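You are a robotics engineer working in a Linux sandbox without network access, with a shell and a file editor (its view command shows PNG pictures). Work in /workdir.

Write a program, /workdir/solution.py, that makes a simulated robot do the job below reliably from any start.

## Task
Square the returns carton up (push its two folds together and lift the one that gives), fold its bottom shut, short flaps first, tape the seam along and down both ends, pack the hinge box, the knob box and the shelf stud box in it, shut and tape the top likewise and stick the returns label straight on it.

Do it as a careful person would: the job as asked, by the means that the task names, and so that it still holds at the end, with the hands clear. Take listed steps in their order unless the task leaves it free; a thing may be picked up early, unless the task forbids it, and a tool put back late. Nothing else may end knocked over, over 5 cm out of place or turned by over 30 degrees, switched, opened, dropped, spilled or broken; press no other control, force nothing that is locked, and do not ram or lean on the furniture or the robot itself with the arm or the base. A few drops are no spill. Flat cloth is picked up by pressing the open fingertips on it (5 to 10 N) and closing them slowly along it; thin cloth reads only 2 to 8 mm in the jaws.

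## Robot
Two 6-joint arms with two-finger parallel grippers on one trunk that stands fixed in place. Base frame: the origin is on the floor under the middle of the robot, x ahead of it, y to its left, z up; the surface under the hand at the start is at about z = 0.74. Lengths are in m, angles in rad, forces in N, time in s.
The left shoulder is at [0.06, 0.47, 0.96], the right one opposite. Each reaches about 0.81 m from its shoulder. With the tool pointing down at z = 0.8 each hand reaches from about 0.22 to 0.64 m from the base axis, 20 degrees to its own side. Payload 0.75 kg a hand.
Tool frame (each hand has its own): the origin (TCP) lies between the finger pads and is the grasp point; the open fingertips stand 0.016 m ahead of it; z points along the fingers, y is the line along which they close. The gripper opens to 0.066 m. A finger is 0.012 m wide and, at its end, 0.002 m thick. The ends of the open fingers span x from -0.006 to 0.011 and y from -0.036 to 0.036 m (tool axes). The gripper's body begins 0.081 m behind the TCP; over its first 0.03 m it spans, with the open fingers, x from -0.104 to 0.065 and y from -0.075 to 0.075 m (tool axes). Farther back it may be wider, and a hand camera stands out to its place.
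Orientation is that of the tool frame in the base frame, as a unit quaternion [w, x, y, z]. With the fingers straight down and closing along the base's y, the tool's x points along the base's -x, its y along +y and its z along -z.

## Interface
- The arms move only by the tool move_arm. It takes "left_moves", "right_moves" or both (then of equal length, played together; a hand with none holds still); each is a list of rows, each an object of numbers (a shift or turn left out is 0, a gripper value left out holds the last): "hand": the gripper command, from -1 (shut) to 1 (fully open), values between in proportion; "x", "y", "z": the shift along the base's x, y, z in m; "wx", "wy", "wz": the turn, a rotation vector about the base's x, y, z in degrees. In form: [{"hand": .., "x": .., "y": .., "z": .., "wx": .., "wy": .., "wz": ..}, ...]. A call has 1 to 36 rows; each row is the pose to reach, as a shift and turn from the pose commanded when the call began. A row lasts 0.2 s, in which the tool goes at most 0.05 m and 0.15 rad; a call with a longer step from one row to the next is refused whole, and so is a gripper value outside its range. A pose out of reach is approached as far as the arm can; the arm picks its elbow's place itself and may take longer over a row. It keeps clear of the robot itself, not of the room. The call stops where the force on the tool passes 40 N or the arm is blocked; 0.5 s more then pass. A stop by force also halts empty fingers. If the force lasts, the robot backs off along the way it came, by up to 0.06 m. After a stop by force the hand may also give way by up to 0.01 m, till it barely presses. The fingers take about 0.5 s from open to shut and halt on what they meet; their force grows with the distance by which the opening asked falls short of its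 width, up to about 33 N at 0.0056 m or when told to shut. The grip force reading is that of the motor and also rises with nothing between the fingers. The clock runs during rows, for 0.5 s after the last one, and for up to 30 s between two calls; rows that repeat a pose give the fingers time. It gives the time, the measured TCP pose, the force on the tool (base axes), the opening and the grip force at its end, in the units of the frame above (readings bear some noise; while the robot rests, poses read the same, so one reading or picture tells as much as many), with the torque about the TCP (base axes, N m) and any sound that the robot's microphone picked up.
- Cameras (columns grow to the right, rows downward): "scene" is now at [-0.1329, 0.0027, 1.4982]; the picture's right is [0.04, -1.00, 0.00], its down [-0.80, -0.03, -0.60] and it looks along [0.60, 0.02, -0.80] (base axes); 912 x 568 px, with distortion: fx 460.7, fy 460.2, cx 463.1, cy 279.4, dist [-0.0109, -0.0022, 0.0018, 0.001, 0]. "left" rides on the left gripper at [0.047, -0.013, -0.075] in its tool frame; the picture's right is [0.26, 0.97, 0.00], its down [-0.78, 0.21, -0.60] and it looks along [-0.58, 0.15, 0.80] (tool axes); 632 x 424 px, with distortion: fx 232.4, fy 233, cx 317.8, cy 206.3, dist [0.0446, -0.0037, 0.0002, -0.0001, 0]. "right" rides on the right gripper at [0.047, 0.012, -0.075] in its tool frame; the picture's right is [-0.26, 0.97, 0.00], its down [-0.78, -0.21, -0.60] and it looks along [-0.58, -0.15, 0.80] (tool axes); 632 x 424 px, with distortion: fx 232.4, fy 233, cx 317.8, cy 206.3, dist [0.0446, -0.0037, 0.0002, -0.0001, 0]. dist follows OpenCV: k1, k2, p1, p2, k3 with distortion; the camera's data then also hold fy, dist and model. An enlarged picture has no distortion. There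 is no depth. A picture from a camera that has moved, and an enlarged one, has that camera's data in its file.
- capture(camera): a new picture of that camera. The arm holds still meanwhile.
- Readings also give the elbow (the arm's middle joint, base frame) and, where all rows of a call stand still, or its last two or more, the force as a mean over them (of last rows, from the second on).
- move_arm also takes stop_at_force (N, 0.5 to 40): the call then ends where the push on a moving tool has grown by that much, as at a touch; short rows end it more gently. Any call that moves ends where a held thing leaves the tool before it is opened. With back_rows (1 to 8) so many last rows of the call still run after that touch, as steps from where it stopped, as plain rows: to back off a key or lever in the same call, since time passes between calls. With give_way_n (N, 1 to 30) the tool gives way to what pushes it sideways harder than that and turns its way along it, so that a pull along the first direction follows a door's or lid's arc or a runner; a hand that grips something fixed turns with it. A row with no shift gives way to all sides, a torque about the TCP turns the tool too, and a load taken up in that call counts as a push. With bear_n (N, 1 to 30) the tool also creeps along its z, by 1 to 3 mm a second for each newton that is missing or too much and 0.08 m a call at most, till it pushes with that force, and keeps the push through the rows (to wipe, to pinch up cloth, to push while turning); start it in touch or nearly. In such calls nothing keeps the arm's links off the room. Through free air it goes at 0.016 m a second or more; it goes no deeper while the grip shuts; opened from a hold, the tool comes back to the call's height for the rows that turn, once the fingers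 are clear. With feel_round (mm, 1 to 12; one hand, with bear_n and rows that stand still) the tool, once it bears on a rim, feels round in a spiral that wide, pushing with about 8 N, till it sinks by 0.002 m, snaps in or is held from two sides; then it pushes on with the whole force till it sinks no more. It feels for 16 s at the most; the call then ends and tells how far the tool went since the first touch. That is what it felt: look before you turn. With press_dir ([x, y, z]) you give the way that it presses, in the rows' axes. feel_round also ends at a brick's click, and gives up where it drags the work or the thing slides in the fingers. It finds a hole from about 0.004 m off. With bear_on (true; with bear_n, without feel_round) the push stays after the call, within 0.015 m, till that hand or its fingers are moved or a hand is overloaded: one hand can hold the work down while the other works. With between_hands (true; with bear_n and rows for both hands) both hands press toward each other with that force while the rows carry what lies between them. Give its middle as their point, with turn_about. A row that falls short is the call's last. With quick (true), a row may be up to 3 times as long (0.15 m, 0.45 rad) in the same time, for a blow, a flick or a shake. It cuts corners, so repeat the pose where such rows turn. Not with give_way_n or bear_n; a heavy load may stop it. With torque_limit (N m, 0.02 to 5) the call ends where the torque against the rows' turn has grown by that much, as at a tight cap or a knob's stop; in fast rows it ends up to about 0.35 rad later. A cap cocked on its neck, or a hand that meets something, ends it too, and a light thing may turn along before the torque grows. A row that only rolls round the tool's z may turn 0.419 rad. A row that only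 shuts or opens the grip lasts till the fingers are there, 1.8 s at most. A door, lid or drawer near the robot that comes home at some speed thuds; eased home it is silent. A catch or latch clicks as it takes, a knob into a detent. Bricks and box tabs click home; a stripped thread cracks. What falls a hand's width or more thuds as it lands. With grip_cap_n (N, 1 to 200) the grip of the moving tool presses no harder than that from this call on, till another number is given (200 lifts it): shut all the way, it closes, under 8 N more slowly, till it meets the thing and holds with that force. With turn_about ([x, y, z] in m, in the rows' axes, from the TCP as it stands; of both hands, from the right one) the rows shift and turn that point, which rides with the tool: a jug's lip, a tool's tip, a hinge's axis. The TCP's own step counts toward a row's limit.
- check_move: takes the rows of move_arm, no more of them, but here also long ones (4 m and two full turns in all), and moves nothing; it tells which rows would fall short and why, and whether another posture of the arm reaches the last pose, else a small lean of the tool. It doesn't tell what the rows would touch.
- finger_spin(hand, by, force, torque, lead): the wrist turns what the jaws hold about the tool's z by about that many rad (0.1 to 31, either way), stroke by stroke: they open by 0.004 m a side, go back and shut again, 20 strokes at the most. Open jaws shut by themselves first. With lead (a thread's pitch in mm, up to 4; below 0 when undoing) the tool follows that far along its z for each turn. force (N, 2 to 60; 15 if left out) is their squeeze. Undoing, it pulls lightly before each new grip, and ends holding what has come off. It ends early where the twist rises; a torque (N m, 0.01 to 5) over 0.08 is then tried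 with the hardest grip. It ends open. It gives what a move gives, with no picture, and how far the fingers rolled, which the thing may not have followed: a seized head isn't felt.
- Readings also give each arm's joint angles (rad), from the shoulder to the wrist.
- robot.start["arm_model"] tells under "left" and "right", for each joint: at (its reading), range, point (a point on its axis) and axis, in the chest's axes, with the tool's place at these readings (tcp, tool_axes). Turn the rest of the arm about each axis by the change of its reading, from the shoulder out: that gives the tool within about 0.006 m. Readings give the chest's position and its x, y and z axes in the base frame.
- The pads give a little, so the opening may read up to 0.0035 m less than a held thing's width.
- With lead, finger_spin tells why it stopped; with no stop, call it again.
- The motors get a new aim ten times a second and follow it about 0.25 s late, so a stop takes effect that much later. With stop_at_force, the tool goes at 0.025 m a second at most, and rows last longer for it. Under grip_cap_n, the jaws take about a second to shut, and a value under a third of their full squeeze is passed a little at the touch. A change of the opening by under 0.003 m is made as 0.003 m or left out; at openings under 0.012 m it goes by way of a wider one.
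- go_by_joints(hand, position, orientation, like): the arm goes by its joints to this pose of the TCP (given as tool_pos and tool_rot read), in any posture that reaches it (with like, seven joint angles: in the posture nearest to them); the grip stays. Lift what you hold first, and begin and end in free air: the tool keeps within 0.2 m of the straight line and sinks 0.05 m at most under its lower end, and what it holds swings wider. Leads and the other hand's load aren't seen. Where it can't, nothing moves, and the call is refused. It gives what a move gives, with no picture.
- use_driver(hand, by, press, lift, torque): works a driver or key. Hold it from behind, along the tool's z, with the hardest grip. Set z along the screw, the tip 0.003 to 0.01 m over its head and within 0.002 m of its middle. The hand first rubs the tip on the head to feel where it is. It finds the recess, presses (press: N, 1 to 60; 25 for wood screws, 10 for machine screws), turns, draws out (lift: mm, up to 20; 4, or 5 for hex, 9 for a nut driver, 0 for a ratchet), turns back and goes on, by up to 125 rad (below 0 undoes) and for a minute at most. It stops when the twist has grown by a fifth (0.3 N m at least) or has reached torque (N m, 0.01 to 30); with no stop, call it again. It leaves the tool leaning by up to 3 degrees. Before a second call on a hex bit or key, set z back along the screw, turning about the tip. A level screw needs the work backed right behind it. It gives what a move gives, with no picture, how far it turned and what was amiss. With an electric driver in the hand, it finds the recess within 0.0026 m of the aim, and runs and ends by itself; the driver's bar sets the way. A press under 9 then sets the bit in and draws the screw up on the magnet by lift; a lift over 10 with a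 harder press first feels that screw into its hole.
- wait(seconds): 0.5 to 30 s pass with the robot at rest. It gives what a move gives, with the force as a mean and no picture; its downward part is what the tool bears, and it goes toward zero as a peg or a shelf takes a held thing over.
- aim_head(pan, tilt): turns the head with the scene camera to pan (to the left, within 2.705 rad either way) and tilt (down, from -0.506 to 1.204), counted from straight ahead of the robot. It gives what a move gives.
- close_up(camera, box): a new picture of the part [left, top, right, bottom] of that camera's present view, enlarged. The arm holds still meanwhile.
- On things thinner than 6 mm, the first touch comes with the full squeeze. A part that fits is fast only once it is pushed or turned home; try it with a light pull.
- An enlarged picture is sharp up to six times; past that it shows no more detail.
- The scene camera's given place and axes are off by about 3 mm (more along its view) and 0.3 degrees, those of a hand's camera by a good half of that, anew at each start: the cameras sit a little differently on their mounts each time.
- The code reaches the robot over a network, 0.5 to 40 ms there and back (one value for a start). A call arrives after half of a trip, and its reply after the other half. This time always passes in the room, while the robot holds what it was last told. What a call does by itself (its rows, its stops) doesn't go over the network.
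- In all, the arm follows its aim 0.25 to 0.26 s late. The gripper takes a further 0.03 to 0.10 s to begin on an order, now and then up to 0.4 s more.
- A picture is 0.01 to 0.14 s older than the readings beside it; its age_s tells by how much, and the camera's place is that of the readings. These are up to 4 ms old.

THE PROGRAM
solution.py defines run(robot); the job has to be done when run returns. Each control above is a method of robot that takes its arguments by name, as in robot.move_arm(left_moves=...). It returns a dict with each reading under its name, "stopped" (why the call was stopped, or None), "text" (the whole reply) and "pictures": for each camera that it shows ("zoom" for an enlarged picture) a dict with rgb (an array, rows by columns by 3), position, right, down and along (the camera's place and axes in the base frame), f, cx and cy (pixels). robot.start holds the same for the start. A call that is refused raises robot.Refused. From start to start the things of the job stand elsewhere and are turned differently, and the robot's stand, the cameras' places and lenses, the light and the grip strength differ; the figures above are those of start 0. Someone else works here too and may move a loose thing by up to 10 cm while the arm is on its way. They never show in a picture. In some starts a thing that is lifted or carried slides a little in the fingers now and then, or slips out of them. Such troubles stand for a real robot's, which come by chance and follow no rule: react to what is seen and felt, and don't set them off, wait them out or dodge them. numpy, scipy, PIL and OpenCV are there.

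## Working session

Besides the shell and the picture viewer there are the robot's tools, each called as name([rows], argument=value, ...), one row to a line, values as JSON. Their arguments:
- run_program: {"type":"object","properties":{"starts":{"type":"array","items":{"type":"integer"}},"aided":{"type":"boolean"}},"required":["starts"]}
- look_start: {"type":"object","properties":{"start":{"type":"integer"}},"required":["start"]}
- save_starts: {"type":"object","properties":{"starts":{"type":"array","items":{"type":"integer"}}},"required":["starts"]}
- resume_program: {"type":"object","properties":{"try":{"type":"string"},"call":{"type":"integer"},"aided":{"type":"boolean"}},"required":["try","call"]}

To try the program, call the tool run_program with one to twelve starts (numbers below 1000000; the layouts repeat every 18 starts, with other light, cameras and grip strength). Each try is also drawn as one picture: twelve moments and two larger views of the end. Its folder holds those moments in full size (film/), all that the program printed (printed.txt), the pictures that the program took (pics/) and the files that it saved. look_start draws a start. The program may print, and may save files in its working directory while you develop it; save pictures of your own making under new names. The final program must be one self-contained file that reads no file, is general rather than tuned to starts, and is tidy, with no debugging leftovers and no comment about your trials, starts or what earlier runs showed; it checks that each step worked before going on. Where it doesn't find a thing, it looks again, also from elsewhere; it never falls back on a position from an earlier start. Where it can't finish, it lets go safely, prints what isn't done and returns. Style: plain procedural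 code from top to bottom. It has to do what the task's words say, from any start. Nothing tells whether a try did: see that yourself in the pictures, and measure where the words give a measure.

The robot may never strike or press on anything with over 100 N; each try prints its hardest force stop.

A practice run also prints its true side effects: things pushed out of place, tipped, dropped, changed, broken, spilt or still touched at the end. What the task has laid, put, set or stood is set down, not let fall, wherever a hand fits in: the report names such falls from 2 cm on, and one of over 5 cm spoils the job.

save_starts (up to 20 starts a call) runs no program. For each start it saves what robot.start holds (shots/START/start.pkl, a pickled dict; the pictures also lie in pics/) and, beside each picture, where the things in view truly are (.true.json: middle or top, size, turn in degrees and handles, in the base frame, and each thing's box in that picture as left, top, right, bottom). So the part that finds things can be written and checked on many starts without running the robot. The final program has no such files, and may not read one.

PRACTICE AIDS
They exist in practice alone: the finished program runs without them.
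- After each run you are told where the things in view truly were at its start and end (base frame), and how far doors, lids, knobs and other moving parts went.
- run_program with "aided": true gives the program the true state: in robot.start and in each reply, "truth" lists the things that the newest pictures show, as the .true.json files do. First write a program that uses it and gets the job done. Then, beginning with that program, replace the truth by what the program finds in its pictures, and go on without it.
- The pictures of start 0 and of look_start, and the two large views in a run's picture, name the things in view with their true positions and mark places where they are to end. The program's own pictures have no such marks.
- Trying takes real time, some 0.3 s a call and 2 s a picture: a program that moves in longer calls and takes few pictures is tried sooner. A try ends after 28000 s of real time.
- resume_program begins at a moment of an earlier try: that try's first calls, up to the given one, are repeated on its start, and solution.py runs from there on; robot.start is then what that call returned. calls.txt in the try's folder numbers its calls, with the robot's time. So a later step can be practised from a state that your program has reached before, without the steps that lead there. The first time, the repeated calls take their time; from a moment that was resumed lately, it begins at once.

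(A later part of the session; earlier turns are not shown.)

run_program(starts=[132,133,134,135,136,137,138,139,140,141,142,143])

```text
start 132: the program ran to its end; ended at 1620 s after 1468 calls; force stops 0; side effects: none; picture: runs/174_start132/film.png
truly, at the start (base frame, m): returns carton middle [0.424, -0.061, 0.742], turned -84.0 degrees; hinge box middle [0.448, 0.281, 0.759], turned -33.0 degrees; returns carton inside top [0.38, -0.066, 0.818], turned -84.0 degrees; knob box middle [0.37, 0.113, 0.759], turned 163.0 degrees; shelf stud box middle [0.526, 0.162, 0.754], turned 54.0 degrees; returns label middle [0.557, 0.31, 0.815], turned -95.0 degrees; returns carton left bottom flap middle [0.336, -0.036, 0.748], turned to 0.0 degrees (shut 90.0, open 0.0); returns carton front bottom flap middle [0.336, -0.071, 0.742], turned to 0.0 degrees (shut 90.0, open 0.0); returns carton left wall middle [0.42, -0.026, 0.748], turned to 2.0 degrees (shut 90.0, open 0.0); returns carton back bottom flap middle [0.352, -0.22, 0.751], turned to 0.0 degrees (shut 90.0, open 0.0); returns carton back wall middle [0.441, -0.21, 0.751], turned to 178.0 degrees (shut 90.0, open 0.0); returns carton left top flap middle [0.504, -0.017, 0.748], turned to 0.0 degrees (shut 90.0, open 0.0); returns carton front top flap middle [0.512, -0.051, 0.742], turned to 0.0 degrees (shut 90.0, open 0.0); label feeder middle [0.583, 0.308, 0.777], turned -95.0 degrees; returns carton back top flap middle [0.529, -0.2, 0.751], turned to 0.0 degrees (shut 90.0, open 0.0); blue tape gun middle [0.436, -0.401, 0.769], turned 14.0 degrees
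truly, at the end (base frame, m): returns carton middle [0.415, -0.057, 0.792], turned 165.0 degrees; hinge box middle [0.443, 0.008, 0.764], turned -104.0 degrees; knob box middle [0.432, 0.014, 0.802], turned -103.0 degrees; shelf stud box middle [0.381, 0.023, 0.761], turned 81.0 degrees; returns label middle [0.443, 0.042, 0.846], turned -105.0 degrees; blue tape gun middle [0.437, -0.405, 0.769], turned 14.0 degrees
truly, parts that move: returns carton left bottom flap turns from 90 (shut) to 0 (open) degrees: 0 at the start, -8.6 to 151.3 on the way, 89.7 at the end; returns carton front bottom flap turns from 90 (shut) to 0 (open) degrees: 0 at the start, -0.2 to 90.4 on the way, 89.9 at the end; returns carton left wall turns from 90 (shut) to 0 (open) degrees: 2 at the start, 2 to 135 on the way, 89.1 at the end; returns carton back bottom flap turns from 90 (shut) to 0 (open) degrees: 0 at the start, -10.8 to 90.4 on the way, 89.9 at the end; returns carton back wall turns from 90 (shut) to 0 (open) degrees: 178 at the start, 45 to 178 on the way, 90.9 at the end; returns carton left top flap turns from 90 (shut) to 0 (open) degrees: 0 at the start, -1.4 to 156.4 on the way, 94.7 at the end; returns carton front top flap turns from 90 (shut) to 0 (open) degrees: 0 at the start, -115.6 to 90.6 on the way, 90.1 at the end; returns carton back top flap turns from 90 (shut) to 0 (open) degrees: 0 at the start, -111.3 to 90.5 on the way, 90.3 at the end
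Trying again, because the hinge box has landed on something
The carton is packed, taped and labelled.

start 133: the program ran to its end; ended at 364 s after 331 calls; force stops 0; side effects: none; picture: runs/174_start133/film.png
truly, at the start (base frame, m): returns carton middle [0.456, -0.183, 0.742], turned -58.0 degrees; hinge box middle [0.47, 0.157, 0.759], turned 29.0 degrees; returns carton inside top [0.419, -0.207, 0.818], turned -58.0 degrees; knob box middle [0.495, 0.004, 0.759], turned 178.0 degrees; shelf stud box middle [0.642, -0.072, 0.754], turned 24.0 degrees; returns label middle [0.66, 0.116, 0.815], turned -66.0 degrees; returns carton left bottom flap middle [0.366, -0.199, 0.748], turned to 0.0 degrees (shut 90.0, open 0.0); returns carton front bottom flap middle [0.381, -0.231, 0.742], turned to 0.0 degrees (shut 90.0, open 0.0); returns carton left wall middle [0.438, -0.154, 0.748], turned to 2.0 degrees (shut 90.0, open 0.0); returns carton left top flap middle [0.51, -0.109, 0.748], turned to 0.0 degrees (shut 90.0, open 0.0); returns carton back bottom flap middle [0.461, -0.358, 0.751], turned to 0.0 degrees (shut 90.0, open 0.0); returns carton front top flap middle [0.532, -0.136, 0.742], turned to 0.0 degrees (shut 90.0, open 0.0); returns carton back wall middle [0.536, -0.31, 0.751], turned to 178.0 degrees (shut 90.0, open 0.0)
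truly, at the end (base frame, m): returns carton middle [0.493, -0.117, 0.742], turned -80.0 degrees; hinge box middle [0.482, 0.379, 0.759], turned -150.0 degrees; returns carton inside top [0.449, -0.124, 0.818], turned -80.0 degrees; knob box middle [0.522, 0.278, 0.759], turned 31.0 degrees; shelf stud box middle [0.379, 0.297, 0.754], turned -139.0 degrees; returns label middle [0.66, 0.116, 0.815], turned -66.0 degrees; blue tape gun middle [0.571, -0.606, 0.769], turned -8.0 degrees; returns carton right bottom flap middle [0.439, -0.295, 0.794], turned to -0.0 degrees (shut 90.0, open 0.0); returns carton back bottom flap middle [0.425, -0.239, 0.848], turned to 0.0 degrees (shut 90.0, open 0.0)
truly, parts that move: returns carton left bottom flap turns from 90 (shut) to 0 (open) degrees: 0 at the start, 0 to 0 on the way, -0 at the end; returns carton front bottom flap turns from 90 (shut) to 0 (open) degrees: 0 at the start, 0 to 0.2 on the way, 0.2 at the end; returns carton left wall turns from 90 (shut) to 0 (open) degrees: 2 at the start, 2 to 92.1 on the way, 43.3 at the end; returns carton left top flap turns from 90 (shut) to 0 (open) degrees: 0 at the start, 0 to 0 on the way, -0 at the end; returns carton back bottom flap turns from 90 (shut) to 0 (open) degrees: 0 at the start, 0 to 0 on the way, 0 at the end; returns carton front top flap turns from 90 (shut) to 0 (open) degrees: 0 at the start, 0 to 0 on the way, 0 at the end; returns carton back wall turns from 90 (shut) to 0 (open) degrees: 178 at the start, 87.9 to 178 on the way, 136.7 at the end; returns carton back top flap turns from 90 (shut) to 0 (open) degrees: 0 at the start, 0 to 0 on the way, 0 at the end
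Trying again, because I cannot find the carton
Trying again, because I cannot find the carton
Stopped, because I cannot find the carton. Not done: squaring the carton up, folding its bottom shut, taping its bottom, packing the boxes, folding its top shut, taping its top, labelling it.

start 134: the program ran to its end; ended at 1539 s after 1351 calls; force stops 0; side effects: none; picture: runs/174_start134/film.png
truly, at the start (base frame, m): returns carton middle [0.421, -0.145, 0.742], turned -117.0 degrees; hinge box middle [0.334, 0.161, 0.759], turned -1.0 degrees; returns carton inside top [0.381, -0.125, 0.818], turned -117.0 degrees; knob box middle [0.467, 0.048, 0.759], turned -174.0 degrees; shelf stud box middle [0.596, -0.041, 0.754], turned -97.0 degrees; returns label middle [0.574, 0.117, 0.815], turned -91.0 degrees; returns carton front bottom flap middle [0.342, -0.105, 0.742], turned to 0.0 degrees (shut 90.0, open 0.0); returns carton left bottom flap middle [0.361, -0.076, 0.748], turned to 0.0 degrees (shut 90.0, open 0.0); returns carton back bottom flap middle [0.274, -0.239, 0.751], turned to 0.0 degrees (shut 90.0, open 0.0); returns carton left wall middle [0.437, -0.114, 0.748], turned to 2.0 degrees (shut 90.0, open 0.0); returns carton back wall middle [0.353, -0.279, 0.751], turned to 178.0 degrees (shut 90.0, open 0.0); returns carton left top flap middle [0.513, -0.153, 0.748], turned to 0.0 degrees (shut 90.0, open 0.0); returns carton front top flap middle [0.5, -0.186, 0.742], turned to 0.0 degrees (shut 90.0, open 0.0); returns carton back top flap middle [0.432, -0.319, 0.751], turned to 0.0 degrees (shut 90.0, open 0.0); label feeder middle [0.6, 0.117, 0.777], turned -91.0 degrees
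truly, at the end (base frame, m): returns carton middle [0.394, -0.107, 0.792], turned 160.0 degrees; hinge box middle [0.426, -0.037, 0.764], turned 74.0 degrees; knob box middle [0.412, -0.037, 0.801], turned -106.0 degrees; shelf stud box middle [0.369, -0.022, 0.761], turned -107.0 degrees; returns label middle [0.426, -0.01, 0.845], turned -111.0 degrees; blue tape gun middle [0.528, -0.566, 0.769], turned 2.0 degrees
truly, parts that move: returns carton front bottom flap turns from 90 (shut) to 0 (open) degrees: 0 at the start, -0.7 to 90.4 on the way, 90 at the end; returns carton left bottom flap turns from 90 (shut) to 0 (open) degrees: 0 at the start, -10.2 to 150.8 on the way, 89.7 at the end; returns carton back bottom flap turns from 90 (shut) to 0 (open) degrees: 0 at the start, -10.7 to 90.4 on the way, 90 at the end; returns carton left wall turns from 90 (shut) to 0 (open) degrees: 2 at the start, 2 to 135 on the way, 87.5 at the end; returns carton back wall turns from 90 (shut) to 0 (open) degrees: 178 at the start, 45 to 178 on the way, 92.5 at the end; returns carton left top flap turns from 90 (shut) to 0 (open) degrees: 0 at the start, -1.4 to 159 on the way, 96.3 at the end; returns carton front top flap turns from 90 (shut) to 0 (open) degrees: 0 at the start, -117.4 to 90.5 on the way, 90.1 at the end; returns carton back top flap turns from 90 (shut) to 0 (open) degrees: 0 at the start, -102.8 to 90.4 on the way, 90.2 at the end
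The carton is packed, taped and labelled.

start 135: the program ran to its end; ended at 681 s after 549 calls; force stops 0; side effects: rt gun on the floor; picture: runs/174_start135/film.png
truly, at the start (base frame, m): returns carton middle [0.306, -0.247, 0.742], turned -90.0 degrees; hinge box middle [0.245, 0.158, 0.759], turned -104.0 degrees; returns carton inside top [0.262, -0.247, 0.818], turned -90.0 degrees; knob box middle [0.239, -0.03, 0.759], turned 106.0 degrees; shelf stud box middle [0.402, -0.079, 0.754], turned -23.0 degrees; returns label middle [0.365, 0.119, 0.815], turned -54.0 degrees; returns carton back top flap middle [0.395, -0.397, 0.751], turned to 0.0 degrees (shut 90.0, open 0.0); leaflet middle [0.609, -0.269, 0.873], turned -92.0 degrees; returns carton front top flap middle [0.395, -0.247, 0.742], turned to 0.0 degrees (shut 90.0, open 0.0); returns carton back wall middle [0.306, -0.397, 0.751], turned to 178.0 degrees (shut 90.0, open 0.0); returns carton left top flap middle [0.392, -0.212, 0.748], turned to 0.0 degrees (shut 90.0, open 0.0); returns carton left wall middle [0.307, -0.212, 0.748], turned to 2.0 degrees (shut 90.0, open 0.0); returns carton back bottom flap middle [0.217, -0.397, 0.751], turned to 0.0 degrees (shut 90.0, open 0.0); label feeder middle [0.386, 0.134, 0.777], turned -54.0 degrees; returns carton front bottom flap middle [0.218, -0.247, 0.742], turned to 0.0 degrees (shut 90.0, open 0.0); returns carton left bottom flap middle [0.222, -0.212, 0.748], turned to 0.0 degrees (shut 90.0, open 0.0)
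truly, at the end (base frame, m): returns carton middle [0.33, -0.117, 0.866], turned -18.0 degrees; hinge box middle [0.293, 0.34, 0.759], turned -83.0 degrees; returns carton inside top [0.354, -0.044, 0.911], turned -18.0 degrees; knob box middle [0.514, 0.299, 0.759], turned 53.0 degrees; shelf stud box middle [0.409, 0.339, 0.754], turned -149.0 degrees; returns label middle [0.36, 0.122, 0.815], turned -57.0 degrees
truly, parts that move: returns carton back top flap turns from 90 (shut) to 0 (open) degrees: 0 at the start, -1.1 to 8.7 on the way, 1.2 at the end; returns carton front top flap turns from 90 (shut) to 0 (open) degrees: 0 at the start, -0.7 to 4.8 on the way, 1.2 at the end; returns carton back wall turns from 90 (shut) to 0 (open) degrees: 178 at the start, 45 to 178 on the way, 92.4 at the end; returns carton left top flap turns from 90 (shut) to 0 (open) degrees: 0 at the start, -1.4 to 9.7 on the way, 1.1 at the end; returns carton left wall turns from 90 (shut) to 0 (open) degrees: 2 at the start, 2 to 135 on the way, 87.6 at the end; returns carton back bottom flap turns from 90 (shut) to 0 (open) degrees: 0 at the start, -10.6 to 90.4 on the way, 90.3 at the end; returns carton front bottom flap turns from 90 (shut) to 0 (open) degrees: 0 at the start, -0.3 to 90.4 on the way, 90.3 at the end; returns carton left bottom flap turns from 90 (shut) to 0 (open) degrees: 0 at the start, -10.8 to 150.9 on the way, 91.5 at the end
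Trying again, because the tape gun has slipped or caught
Trying again, because I cannot find the tape gun
Stopped, because I cannot find the tape gun. Not done: taping its bottom, packing the boxes, folding its top shut, taping its top, labelling it.

start 136: the program ran to its end; ended at 1688 s after 1511 calls; force stops 0; side effects: none; picture: runs/174_start136/film.png
truly, at the start (base frame, m): returns carton middle [0.397, -0.164, 0.742], turned -112.0 degrees; hinge box middle [0.38, 0.108, 0.759], turned -76.0 degrees; returns carton inside top [0.355, -0.148, 0.818], turned -112.0 degrees; knob box middle [0.25, 0.039, 0.759], turned 84.0 degrees; shelf stud box middle [0.529, -0.006, 0.754], turned 94.0 degrees; returns label middle [0.47, 0.125, 0.815], turned -90.0 degrees; returns carton left wall middle [0.409, -0.131, 0.748], turned to 2.0 degrees (shut 90.0, open 0.0); label feeder middle [0.496, 0.125, 0.777], turned -90.0 degrees; returns carton left bottom flap middle [0.33, -0.1, 0.748], turned to 0.0 degrees (shut 90.0, open 0.0); returns carton front bottom flap middle [0.314, -0.131, 0.742], turned to 0.0 degrees (shut 90.0, open 0.0); returns carton back wall middle [0.342, -0.303, 0.751], turned to 178.0 degrees (shut 90.0, open 0.0); returns carton left top flap middle [0.488, -0.162, 0.748], turned to 0.0 degrees (shut 90.0, open 0.0); returns carton front top flap middle [0.479, -0.196, 0.742], turned to 0.0 degrees (shut 90.0, open 0.0); returns carton back bottom flap middle [0.259, -0.271, 0.751], turned to 0.0 degrees (shut 90.0, open 0.0); returns carton back top flap middle [0.424, -0.336, 0.751], turned to 0.0 degrees (shut 90.0, open 0.0); leaflet middle [0.719, -0.25, 0.873], turned -90.0 degrees
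truly, at the end (base frame, m): returns carton middle [0.391, -0.116, 0.792], turned 163.0 degrees; hinge box middle [0.424, -0.05, 0.764], turned 75.0 degrees; knob box middle [0.411, -0.046, 0.802], turned -104.0 degrees; shelf stud box middle [0.363, -0.038, 0.761], turned -102.0 degrees; returns label middle [0.422, -0.016, 0.845], turned -108.0 degrees; blue tape gun middle [0.386, -0.582, 0.769], turned 12.0 degrees
truly, parts that move: returns carton left wall turns from 90 (shut) to 0 (open) degrees: 2 at the start, 2 to 135 on the way, 89.6 at the end; returns carton left bottom flap turns from 90 (shut) to 0 (open) degrees: 0 at the start, -9.3 to 150 on the way, 89.7 at the end; returns carton front bottom flap turns from 90 (shut) to 0 (open) degrees: 0 at the start, -1.1 to 90.4 on the way, 89.9 at the end; returns carton back wall turns from 90 (shut) to 0 (open) degrees: 178 at the start, 45 to 178 on the way, 90.4 at the end; returns carton left top flap turns from 90 (shut) to 0 (open) degrees: 0 at the start, -1.5 to 156.3 on the way, 94.7 at the end; returns carton front top flap turns from 90 (shut) to 0 (open) degrees: 0 at the start, -105.2 to 90.5 on the way, 90.1 at the end; returns carton back bottom flap turns from 90 (shut) to 0 (open) degrees: 0 at the start, -7.8 to 90.4 on the way, 89.9 at the end; returns carton back top flap turns from 90 (shut) to 0 (open) degrees: 0 at the start, -96.1 to 90.3 on the way, 90.2 at the end
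Trying again, because the shelf stud box has slipped
The carton is packed, taped and labelled.

start 137: the program ran to its end; ended at 1596 s after 1438 calls; force stops 0; side effects: none; picture: runs/174_start137/film.png
truly, at the start (base frame, m): returns carton middle [0.401, -0.153, 0.742], turned -97.0 degrees; hinge box middle [0.317, 0.29, 0.759], turned 82.0 degrees; returns carton inside top [0.357, -0.148, 0.818], turned -97.0 degrees; knob box middle [0.358, 0.055, 0.759], turned -103.0 degrees; shelf stud box middle [0.482, 0.039, 0.754], turned -87.0 degrees; returns label middle [0.587, 0.114, 0.815], turned -79.0 degrees; returns carton back wall middle [0.384, -0.302, 0.751], turned to 178.0 degrees (shut 90.0, open 0.0); returns carton left wall middle [0.405, -0.118, 0.748], turned to 2.0 degrees (shut 90.0, open 0.0); returns carton back bottom flap middle [0.296, -0.292, 0.751], turned to 0.0 degrees (shut 90.0, open 0.0); returns carton front bottom flap middle [0.313, -0.143, 0.742], turned to 0.0 degrees (shut 90.0, open 0.0); returns carton left bottom flap middle [0.321, -0.108, 0.748], turned to 0.0 degrees (shut 90.0, open 0.0); returns carton back top flap middle [0.472, -0.312, 0.751], turned to 0.0 degrees (shut 90.0, open 0.0); returns carton front top flap middle [0.489, -0.163, 0.742], turned to 0.0 degrees (shut 90.0, open 0.0); returns carton left top flap middle [0.489, -0.128, 0.748], turned to 0.0 degrees (shut 90.0, open 0.0); label feeder middle [0.613, 0.119, 0.777], turned -79.0 degrees; leaflet middle [0.752, -0.194, 0.873], turned -89.0 degrees
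truly, at the end (base frame, m): returns carton middle [0.394, -0.096, 0.792], turned 159.0 degrees; hinge box middle [0.428, -0.03, 0.764], turned -108.0 degrees; knob box middle [0.415, -0.029, 0.801], turned 72.0 degrees; shelf stud box middle [0.369, -0.008, 0.761], turned 73.0 degrees; returns label middle [0.426, 0.001, 0.846], turned -112.0 degrees; blue tape gun middle [0.493, -0.568, 0.769], turned 31.0 degrees
truly, parts that move: returns carton back wall turns from 90 (shut) to 0 (open) degrees: 178 at the start, 45 to 178 on the way, 92.5 at the end; returns carton left wall turns from 90 (shut) to 0 (open) degrees: 2 at the start, 2 to 135 on the way, 87.5 at the end; returns carton back bottom flap turns from 90 (shut) to 0 (open) degrees: 0 at the start, -7.4 to 90.3 on the way, 90 at the end; returns carton front bottom flap turns from 90 (shut) to 0 (open) degrees: 0 at the start, -1.7 to 90.4 on the way, 90 at the end; returns carton left bottom flap turns from 90 (shut) to 0 (open) degrees: 0 at the start, -8.3 to 151.1 on the way, 89.7 at the end; returns carton back top flap turns from 90 (shut) to 0 (open) degrees: 0 at the start, -112.1 to 90.4 on the way, 90.2 at the end; returns carton front top flap turns from 90 (shut) to 0 (open) degrees: 0 at the start, -108.5 to 90.4 on the way, 90 at the end; returns carton left top flap turns from 90 (shut) to 0 (open) degrees: 0 at the start, -1.5 to 157.5 on the way, 95.4 at the end
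Trying again, because the knob box is not under the hand
Trying again, because the knob box has slipped
Trying again, because the shelf stud box has slipped
The carton is packed, taped and labelled.

start 138: the program ran to its end; ended at 1405 s after 1211 calls; force stops 3, the hardest at 42 N; side effects: none; picture: runs/174_start138/film.png
truly, at the start (base frame, m): hinge box middle [0.503, -0.082, 0.759], turned -149.0 degrees; returns carton inside top [0.467, -0.253, 0.818], turned -110.0 degrees; knob box middle [0.487, 0.038, 0.759], turned 85.0 degrees; shelf stud box middle [0.358, -0.124, 0.754], turned -162.0 degrees; returns label middle [0.578, 0.049, 0.815], turned -80.0 degrees; returns carton back wall middle [0.459, -0.409, 0.751], turned to 178.0 degrees (shut 90.0, open 0.0); returns carton back bottom flap middle [0.376, -0.379, 0.751], turned to 0.0 degrees (shut 90.0, open 0.0); returns carton back top flap middle [0.543, -0.439, 0.751], turned to 0.0 degrees (shut 90.0, open 0.0); returns carton front bottom flap middle [0.426, -0.238, 0.742], turned to 0.0 degrees (shut 90.0, open 0.0); returns carton left wall middle [0.521, -0.235, 0.748], turned to 2.0 degrees (shut 90.0, open 0.0); returns carton front top flap middle [0.593, -0.298, 0.742], turned to 0.0 degrees (shut 90.0, open 0.0); returns carton left bottom flap middle [0.441, -0.206, 0.748], turned to 0.0 degrees (shut 90.0, open 0.0); returns carton left top flap middle [0.601, -0.263, 0.748], turned to 0.0 degrees (shut 90.0, open 0.0); blue tape gun middle [0.494, -0.665, 0.769], turned 3.0 degrees; leaflet middle [0.78, -0.385, 0.873], turned -85.0 degrees; label feeder middle [0.604, 0.053, 0.777], turned -80.0 degrees
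truly, at the end (base frame, m): returns carton middle [0.369, -0.111, 0.792], turned 175.0 degrees; hinge box middle [0.392, -0.048, 0.765], turned -94.0 degrees; knob box middle [0.379, -0.04, 0.802], turned -94.0 degrees; shelf stud box middle [0.317, -0.034, 0.761], turned -94.0 degrees; returns label middle [0.578, 0.048, 0.815], turned -79.0 degrees; blue tape gun middle [0.492, -0.656, 0.769], turned 3.0 degrees
truly, parts that move: returns carton back wall turns from 90 (shut) to 0 (open) degrees: 178 at the start, 45 to 178 on the way, 90.1 at the end; returns carton back bottom flap turns from 90 (shut) to 0 (open) degrees: 0 at the start, -9.8 to 90.3 on the way, 90 at the end; returns carton back top flap turns from 90 (shut) to 0 (open) degrees: 0 at the start, -104.3 to 90.3 on the way, 90.2 at the end; returns carton front bottom flap turns from 90 (shut) to 0 (open) degrees: 0 at the start, -0.4 to 90.3 on the way, 90 at the end; returns carton left wall turns from 90 (shut) to 0 (open) degrees: 2 at the start, 2 to 135 on the way, 89.9 at the end; returns carton front top flap turns from 90 (shut) to 0 (open) degrees: 0 at the start, -116.2 to 90.3 on the way, 90.3 at the end; returns carton left bottom flap turns from 90 (shut) to 0 (open) degrees: 0 at the start, -10.9 to 149.4 on the way, 89.7 at the end; returns carton left top flap turns from 90 (shut) to 0 (open) degrees: 0 at the start, -2 to 156 on the way, 94.6 at the end
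Trying again, because the knob box has slipped
Trying again, because an arm has met something on its way
Trying again, because an arm has met something on its way
Stopped, because an arm has met something on its way. Not done: taping its top, labelling it.

start 139: the program ran to its end; ended at 1522 s after 1362 calls; force stops 0; side effects: none; picture: runs/174_start139/film.png
truly, at the start (base frame, m): returns carton middle [0.365, -0.175, 0.742], turned -90.0 degrees; hinge box middle [0.338, 0.192, 0.759], turned 38.0 degrees; returns carton inside top [0.32, -0.175, 0.818], turned -90.0 degrees; knob box middle [0.248, 0.045, 0.759], turned 26.0 degrees; shelf stud box middle [0.505, 0.011, 0.754], turned 27.0 degrees; returns label middle [0.47, 0.125, 0.815], turned -90.0 degrees; label feeder middle [0.496, 0.125, 0.777], turned -90.0 degrees; returns carton back wall middle [0.365, -0.325, 0.751], turned to 178.0 degrees (shut 90.0, open 0.0); returns carton back top flap middle [0.454, -0.325, 0.751], turned to 0.0 degrees (shut 90.0, open 0.0); returns carton front top flap middle [0.454, -0.175, 0.742], turned to 0.0 degrees (shut 90.0, open 0.0); returns carton back bottom flap middle [0.276, -0.325, 0.751], turned to 0.0 degrees (shut 90.0, open 0.0); returns carton left wall middle [0.365, -0.14, 0.748], turned to 2.0 degrees (shut 90.0, open 0.0); returns carton left top flap middle [0.45, -0.14, 0.748], turned to 0.0 degrees (shut 90.0, open 0.0); returns carton front bottom flap middle [0.276, -0.175, 0.742], turned to 0.0 degrees (shut 90.0, open 0.0); returns carton left bottom flap middle [0.28, -0.14, 0.748], turned to 0.0 degrees (shut 90.0, open 0.0); leaflet middle [0.719, -0.25, 0.873], turned -90.0 degrees
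truly, at the end (base frame, m): returns carton middle [0.394, -0.123, 0.792], turned 165.0 degrees; hinge box middle [0.424, -0.055, 0.764], turned 77.0 degrees; knob box middle [0.41, -0.054, 0.801], turned 78.0 degrees; shelf stud box middle [0.362, -0.039, 0.761], turned 76.0 degrees; returns label middle [0.415, -0.025, 0.845], turned -106.0 degrees; blue tape gun middle [0.385, -0.585, 0.769], turned 10.0 degrees
truly, parts that move: returns carton back wall turns from 90 (shut) to 0 (open) degrees: 178 at the start, 45 to 178 on the way, 92.6 at the end; returns carton back top flap turns from 90 (shut) to 0 (open) degrees: 0 at the start, -109.9 to 90.3 on the way, 90.2 at the end; returns carton front top flap turns from 90 (shut) to 0 (open) degrees: 0 at the start, -113.2 to 90.4 on the way, 90.1 at the end; returns carton back bottom flap turns from 90 (shut) to 0 (open) degrees: 0 at the start, -10.6 to 90.4 on the way, 90 at the end; returns carton left wall turns from 90 (shut) to 0 (open) degrees: 2 at the start, 2 to 135 on the way, 87.4 at the end; returns carton left top flap turns from 90 (shut) to 0 (open) degrees: 0 at the start, -1.4 to 157.1 on the way, 95 at the end; returns carton front bottom flap turns from 90 (shut) to 0 (open) degrees: 0 at the start, -0.1 to 90.4 on the way, 90 at the end; returns carton left bottom flap turns from 90 (shut) to 0 (open) degrees: 0 at the start, -8.6 to 152 on the way, 89.7 at the end
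The carton is packed, taped and labelled.

start 140: the program ran to its end; ended at 1578 s after 1454 calls; force stops 0; side effects: none; picture: runs/174_start140/film.png
truly, at the start (base frame, m): hinge box middle [0.256, 0.103, 0.759], turned -142.0 degrees; returns carton inside top [0.396, -0.138, 0.818], turned -123.0 degrees; knob box middle [0.315, 0.276, 0.759], turned 125.0 degrees; shelf stud box middle [0.534, 0.024, 0.754], turned 62.0 degrees; returns label middle [0.47, 0.175, 0.815], turned -90.0 degrees; returns carton front bottom flap middle [0.359, -0.114, 0.742], turned to 0.0 degrees (shut 90.0, open 0.0); returns carton left bottom flap middle [0.381, -0.087, 0.748], turned to 0.0 degrees (shut 90.0, open 0.0); returns carton back bottom flap middle [0.276, -0.239, 0.751], turned to 0.0 degrees (shut 90.0, open 0.0); returns carton left wall middle [0.452, -0.133, 0.748], turned to 2.0 degrees (shut 90.0, open 0.0); returns carton back wall middle [0.35, -0.288, 0.751], turned to 178.0 degrees (shut 90.0, open 0.0); returns carton left top flap middle [0.523, -0.18, 0.748], turned to 0.0 degrees (shut 90.0, open 0.0); returns carton front top flap middle [0.507, -0.212, 0.742], turned to 0.0 degrees (shut 90.0, open 0.0); returns carton back top flap middle [0.425, -0.337, 0.751], turned to 0.0 degrees (shut 90.0, open 0.0); label feeder middle [0.496, 0.175, 0.777], turned -90.0 degrees; leaflet middle [0.719, -0.2, 0.873], turned -90.0 degrees
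truly, at the end (base frame, m): returns carton middle [0.394, -0.108, 0.792], turned 161.0 degrees; hinge box middle [0.427, -0.041, 0.764], turned -107.0 degrees; knob box middle [0.411, -0.044, 0.801], turned 73.0 degrees; shelf stud box middle [0.365, -0.025, 0.761], turned 74.0 degrees; returns label middle [0.424, -0.008, 0.846], turned -109.0 degrees; blue tape gun middle [0.389, -0.541, 0.769], turned 11.0 degrees
truly, parts that move: returns carton front bottom flap turns from 90 (shut) to 0 (open) degrees: 0 at the start, -0.1 to 90.4 on the way, 89.9 at the end; returns carton left bottom flap turns from 90 (shut) to 0 (open) degrees: 0 at the start, -9.7 to 150.6 on the way, 89.7 at the end; returns carton back bottom flap turns from 90 (shut) to 0 (open) degrees: 0 at the start, -13.3 to 90.4 on the way, 89.9 at the end; returns carton left wall turns from 90 (shut) to 0 (open) degrees: 2 at the start, 2 to 135 on the way, 89.1 at the end; returns carton back wall turns from 90 (shut) to 0 (open) degrees: 178 at the start, 45 to 178 on the way, 90.9 at the end; returns carton left top flap turns from 90 (shut) to 0 (open) degrees: 0 at the start, -1.5 to 154.2 on the way, 93.3 at the end; returns carton front top flap turns from 90 (shut) to 0 (open) degrees: 0 at the start, -108.7 to 90.3 on the way, 89.9 at the end; returns carton back top flap turns from 90 (shut) to 0 (open) degrees: 0 at the start, -107.3 to 90.4 on the way, 90.2 at the end
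Trying again, because the shelf stud box is not under the hand
The carton is packed, taped and labelled.

start 141: the program ran to its end; ended at 1660 s after 1546 calls; force stops 0; side effects: none; picture: runs/174_start141/film.png
truly, at the start (base frame, m): returns carton middle [0.487, -0.051, 0.742], turned -94.0 degrees; hinge box middle [0.426, 0.257, 0.759], turned 18.0 degrees; returns carton inside top [0.443, -0.049, 0.818], turned -94.0 degrees; knob box middle [0.371, 0.374, 0.759], turned -42.0 degrees; shelf stud box middle [0.45, 0.124, 0.754], turned 58.0 degrees; returns label middle [0.54, 0.332, 0.815], turned -80.0 degrees; returns carton left bottom flap middle [0.405, -0.011, 0.748], turned to 0.0 degrees (shut 90.0, open 0.0); returns carton front bottom flap middle [0.399, -0.046, 0.742], turned to 0.0 degrees (shut 90.0, open 0.0); returns carton back bottom flap middle [0.389, -0.195, 0.751], turned to 0.0 degrees (shut 90.0, open 0.0); returns carton left wall middle [0.489, -0.016, 0.748], turned to 2.0 degrees (shut 90.0, open 0.0); returns carton right bottom flap middle [0.391, -0.231, 0.744], turned to -0.0 degrees (shut 90.0, open 0.0); returns carton back wall middle [0.478, -0.201, 0.751], turned to 178.0 degrees (shut 90.0, open 0.0); returns carton left top flap middle [0.574, -0.022, 0.748], turned to 0.0 degrees (shut 90.0, open 0.0); returns carton front top flap middle [0.576, -0.057, 0.742], turned to 0.0 degrees (shut 90.0, open 0.0); label feeder middle [0.566, 0.337, 0.777], turned -80.0 degrees; returns carton back top flap middle [0.567, -0.206, 0.751], turned to 0.0 degrees (shut 90.0, open 0.0)
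truly, at the end (base frame, m): returns carton middle [0.4, -0.042, 0.792], turned 162.0 degrees; hinge box middle [0.429, 0.023, 0.763], turned 74.0 degrees; returns carton inside top [0.425, 0.031, 0.748], turned 162.0 degrees; knob box middle [0.417, 0.023, 0.801], turned -105.0 degrees; shelf stud box middle [0.362, 0.039, 0.761], turned 72.0 degrees; returns label middle [0.429, 0.059, 0.845], turned -108.0 degrees; blue tape gun middle [0.518, -0.467, 0.769], turned -12.0 degrees
truly, parts that move: returns carton left bottom flap turns from 90 (shut) to 0 (open) degrees: 0 at the start, -9.7 to 151.1 on the way, 89.7 at the end; returns carton front bottom flap turns from 90 (shut) to 0 (open) degrees: 0 at the start, -0.1 to 90.4 on the way, 89.9 at the end; returns carton back bottom flap turns from 90 (shut) to 0 (open) degrees: 0 at the start, -11 to 90.4 on the way, 89.9 at the end; returns carton left wall turns from 90 (shut) to 0 (open) degrees: 2 at the start, 2 to 135 on the way, 88.6 at the end; returns carton right bottom flap turns from 90 (shut) to 0 (open) degrees: -0 at the start, -9.8 to 150.2 on the way, 89.7 at the end; returns carton back wall turns from 90 (shut) to 0 (open) degrees: 178 at the start, 45 to 178 on the way, 91.4 at the end; returns carton left top flap turns from 90 (shut) to 0 (open) degrees: 0 at the start, -1.4 to 157.4 on the way, 95.2 at the end; returns carton front top flap turns from 90 (shut) to 0 (open) degrees: 0 at the start, -110.6 to 90.6 on the way, 90 at the end
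Trying again, because the tape gun has slipped or caught
The carton is packed, taped and labelled.

start 142: the program ran to its end; ended at 1719 s after 1479 calls; force stops 0; side effects: none; picture: runs/174_start142/film.png
truly, at the start (base frame, m): returns carton middle [0.36, -0.122, 0.742], turned -83.0 degrees; hinge box middle [0.246, 0.186, 0.759], turned -93.0 degrees; returns carton inside top [0.316, -0.128, 0.818], turned -83.0 degrees; knob box middle [0.382, 0.051, 0.759], turned 143.0 degrees; shelf stud box middle [0.436, 0.148, 0.754], turned 124.0 degrees; returns label middle [0.535, 0.127, 0.815], turned -98.0 degrees; returns carton left wall middle [0.356, -0.088, 0.748], turned to 2.0 degrees (shut 90.0, open 0.0); returns carton left bottom flap middle [0.272, -0.098, 0.748], turned to 0.0 degrees (shut 90.0, open 0.0); returns carton front bottom flap middle [0.272, -0.133, 0.742], turned to 0.0 degrees (shut 90.0, open 0.0); returns carton left top flap middle [0.44, -0.077, 0.748], turned to 0.0 degrees (shut 90.0, open 0.0); returns carton front top flap middle [0.448, -0.112, 0.742], turned to 0.0 degrees (shut 90.0, open 0.0); returns carton back wall middle [0.378, -0.271, 0.751], turned to 178.0 degrees (shut 90.0, open 0.0); returns carton back bottom flap middle [0.29, -0.282, 0.751], turned to 0.0 degrees (shut 90.0, open 0.0); returns carton back top flap middle [0.466, -0.26, 0.751], turned to 0.0 degrees (shut 90.0, open 0.0); label feeder middle [0.56, 0.123, 0.777], turned -98.0 degrees; blue tape gun middle [0.383, -0.475, 0.769], turned 14.0 degrees
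truly, at the end (base frame, m): returns carton middle [0.393, -0.101, 0.792], turned 164.0 degrees; hinge box middle [0.424, -0.032, 0.764], turned -103.0 degrees; knob box middle [0.413, -0.028, 0.802], turned -102.0 degrees; shelf stud box middle [0.361, -0.017, 0.761], turned 75.0 degrees; returns label middle [0.418, -0.002, 0.845], turned -106.0 degrees; blue tape gun middle [0.387, -0.482, 0.769], turned 16.0 degrees
truly, parts that move: returns carton left wall turns from 90 (shut) to 0 (open) degrees: 2 at the start, 2 to 135 on the way, 88.3 at the end; returns carton left bottom flap turns from 90 (shut) to 0 (open) degrees: 0 at the start, -8.5 to 150.8 on the way, 89.7 at the end; returns carton front bottom flap turns from 90 (shut) to 0 (open) degrees: 0 at the start, -0.4 to 90.3 on the way, 90 at the end; returns carton left top flap turns from 90 (shut) to 0 (open) degrees: 0 at the start, -1.4 to 154.1 on the way, 93.2 at the end; returns carton front top flap turns from 90 (shut) to 0 (open) degrees: 0 at the start, -113.1 to 90.4 on the way, 90 at the end; returns carton back wall turns from 90 (shut) to 0 (open) degrees: 178 at the start, 45 to 178 on the way, 91.7 at the end; returns carton back bottom flap turns from 90 (shut) to 0 (open) degrees: 0 at the start, -9.1 to 90.3 on the way, 90 at the end; returns carton back top flap turns from 90 (shut) to 0 (open) degrees: 0 at the start, -103.1 to 90.4 on the way, 90.2 at the end
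The carton is packed, taped and labelled.

start 143: the program ran to its end; ended at 1981 s after 1911 calls; force stops 0; side effects: none; picture: runs/174_start143/film.png
truly, at the start (base frame, m): returns carton middle [0.428, -0.191, 0.742], turned -60.0 degrees; hinge box middle [0.348, 0.117, 0.759], turned -89.0 degrees; returns carton inside top [0.39, -0.214, 0.818], turned -60.0 degrees; knob box middle [0.381, 0.0, 0.759], turned -128.0 degrees; shelf stud box middle [0.492, 0.038, 0.754], turned -81.0 degrees; returns label middle [0.635, 0.173, 0.815], turned -88.0 degrees; returns carton back wall middle [0.504, -0.321, 0.751], turned to 178.0 degrees (shut 90.0, open 0.0); returns carton back bottom flap middle [0.427, -0.365, 0.751], turned to 0.0 degrees (shut 90.0, open 0.0); returns carton front bottom flap middle [0.352, -0.236, 0.742], turned to 0.0 degrees (shut 90.0, open 0.0); returns carton back top flap middle [0.581, -0.276, 0.751], turned to 0.0 degrees (shut 90.0, open 0.0); returns carton left wall middle [0.411, -0.161, 0.748], turned to 2.0 degrees (shut 90.0, open 0.0); returns carton left bottom flap middle [0.337, -0.204, 0.748], turned to 0.0 degrees (shut 90.0, open 0.0); returns carton front top flap middle [0.505, -0.147, 0.742], turned to 0.0 degrees (shut 90.0, open 0.0); returns carton left top flap middle [0.484, -0.118, 0.748], turned to 0.0 degrees (shut 90.0, open 0.0); blue tape gun middle [0.525, -0.52, 0.769], turned 22.0 degrees; label feeder middle [0.661, 0.174, 0.777], turned -88.0 degrees
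truly, at the end (base frame, m): returns carton middle [0.446, 0.086, 0.792], turned -15.0 degrees; hinge box middle [0.42, 0.019, 0.763], turned -103.0 degrees; knob box middle [0.43, 0.019, 0.801], turned 78.0 degrees; shelf stud box middle [0.481, 0.007, 0.761], turned -104.0 degrees; returns label middle [0.432, 0.036, 0.845], turned -106.0 degrees; blue tape gun middle [0.522, -0.515, 0.769], turned 19.0 degrees
truly, parts that move: returns carton back wall turns from 90 (shut) to 0 (open) degrees: 178 at the start, 45 to 178 on the way, 89.6 at the end; returns carton back bottom flap turns from 90 (shut) to 0 (open) degrees: 0 at the start, -8.3 to 90.4 on the way, 90 at the end; returns carton front bottom flap turns from 90 (shut) to 0 (open) degrees: 0 at the start, 0 to 90.3 on the way, 90 at the end; returns carton back top flap turns from 90 (shut) to 0 (open) degrees: 0 at the start, -96.2 to 90.6 on the way, 90.3 at the end; returns carton left wall turns from 90 (shut) to 0 (open) degrees: 2 at the start, 2 to 135 on the way, 90.4 at the end; returns carton left bottom flap turns from 90 (shut) to 0 (open) degrees: 0 at the start, -7.8 to 149.1 on the way, 89.7 at the end; returns carton front top flap turns from 90 (shut) to 0 (open) degrees: 0 at the start, -98.5 to 90.3 on the way, 89.8 at the end; returns carton left top flap turns from 90 (shut) to 0 (open) degrees: 0 at the start, -1.7 to 156.1 on the way, 94.4 at the end
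The carton is packed, taped and labelled.
```

```bash
cd /workdir; cat dev/up.py; for s in 133 135 138; do echo == $s; ls runs/174_start$s/pics | grep png | tail -14 | tr '\n' ' '; echo; done; tail -60 runs/174_start133/calls.txt | cut -c1-150
```

```text
import cv2,numpy as np,glob,sys
# up.py run_start n n n : pictures of an unaided run -> m.png
d='runs/%s/pics/'%sys.argv[1]
fs=sorted(glob.glob(d+'*.png'),key=lambda f:int(f.split('/')[-1].split('_')[0]))
ims=[]
for n in sys.argv[2:]:
    f=min(fs,key=lambda f:abs(int(f.split('/')[-1].split('_')[0])-int(n)))
    a=cv2.resize(cv2.imread(f),(474,306),interpolation=cv2.INTER_AREA);cv2.putText(a,f.split('/')[-1],(4,14),0,0.5,(0,0,255),1);ims.append(a)
while len(ims)%3: ims.append(ims[0]*0)
cv2.imwrite('m.png',np.vstack([np.hstack(ims[i:i+3]) for i in range(0,len(ims),3)]))
== 133
316_scene.png 318_scene.png 326_zoom.png 328_scene.png 331_scene.png 333_scene.png 335_scene.png 337_scene.png 345_zoom.png 347_scene.png 350_scene.png 352_scene.png 354_scene.png 356_scene.png 
== 135
519_zoom.png 520_zoom.png 561_zoom.png 562_scene.png 566_scene.png 568_scene.png 570_scene.png 572_scene.png 578_zoom.png 580_scene.png 583_scene.png 585_scene.png 587_scene.png 589_scene.png 
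== 138
903_zoom.png 908_zoom.png 911_left.png 915_left.png 923_zoom.png 943_left.png 945_zoom.png 948_left.png 950_left.png 959_zoom.png 981_left.png 983_zoom.png 987_left.png 990_left.png 
272 281.6 s move_arm
273 302.1 s wait
274 304.8 s move_arm
275 304.8 s close_up
276 309.3 s move_arm
277 309.3 s close_up
278 309.5 s capture
279 314.0 s move_arm
280 315.1 s aim_head
281 315.1 s capture
282 316.5 s aim_head
283 316.5 s capture
284 318.3 s aim_head
285 318.3 s capture
286 319.8 s aim_head
287 319.8 s capture
288 322.0 s wait
289 323.5 s move_arm
290 325.0 s move_arm
291 326.1 s move_arm
292 327.2 s move_arm
293 328.3 s move_arm
294 329.2 s move_arm
295 329.2 s close_up
296 330.6 s aim_head
297 330.6 s capture
298 331.7 s move_arm
299 332.8 s aim_head
300 332.8 s capture
301 334.3 s aim_head
302 334.3 s capture
303 336.0 s aim_head
304 336.0 s capture
305 337.5 s aim_head
306 337.5 s capture
307 339.7 s wait
308 341.2 s move_arm
309 342.7 s move_arm
310 343.9 s move_arm
311 345.0 s move_arm
312 346.1 s move_arm
313 347.0 s move_arm
314 347.0 s close_up
315 348.3 s aim_head
316 348.3 s capture
317 349.4 s move_arm
318 350.5 s aim_head
319 350.5 s capture
320 352.0 s aim_head
321 352.0 s capture
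322 353.7 s aim_head
323 353.7 s capture
324 355.2 s aim_head
325 355.2 s capture
326 357.4 s wait
327 358.9 s move_arm
328 360.5 s move_arm
329 361.6 s move_arm
330 362.7 s move_arm
331 363.8 s move_arm
```

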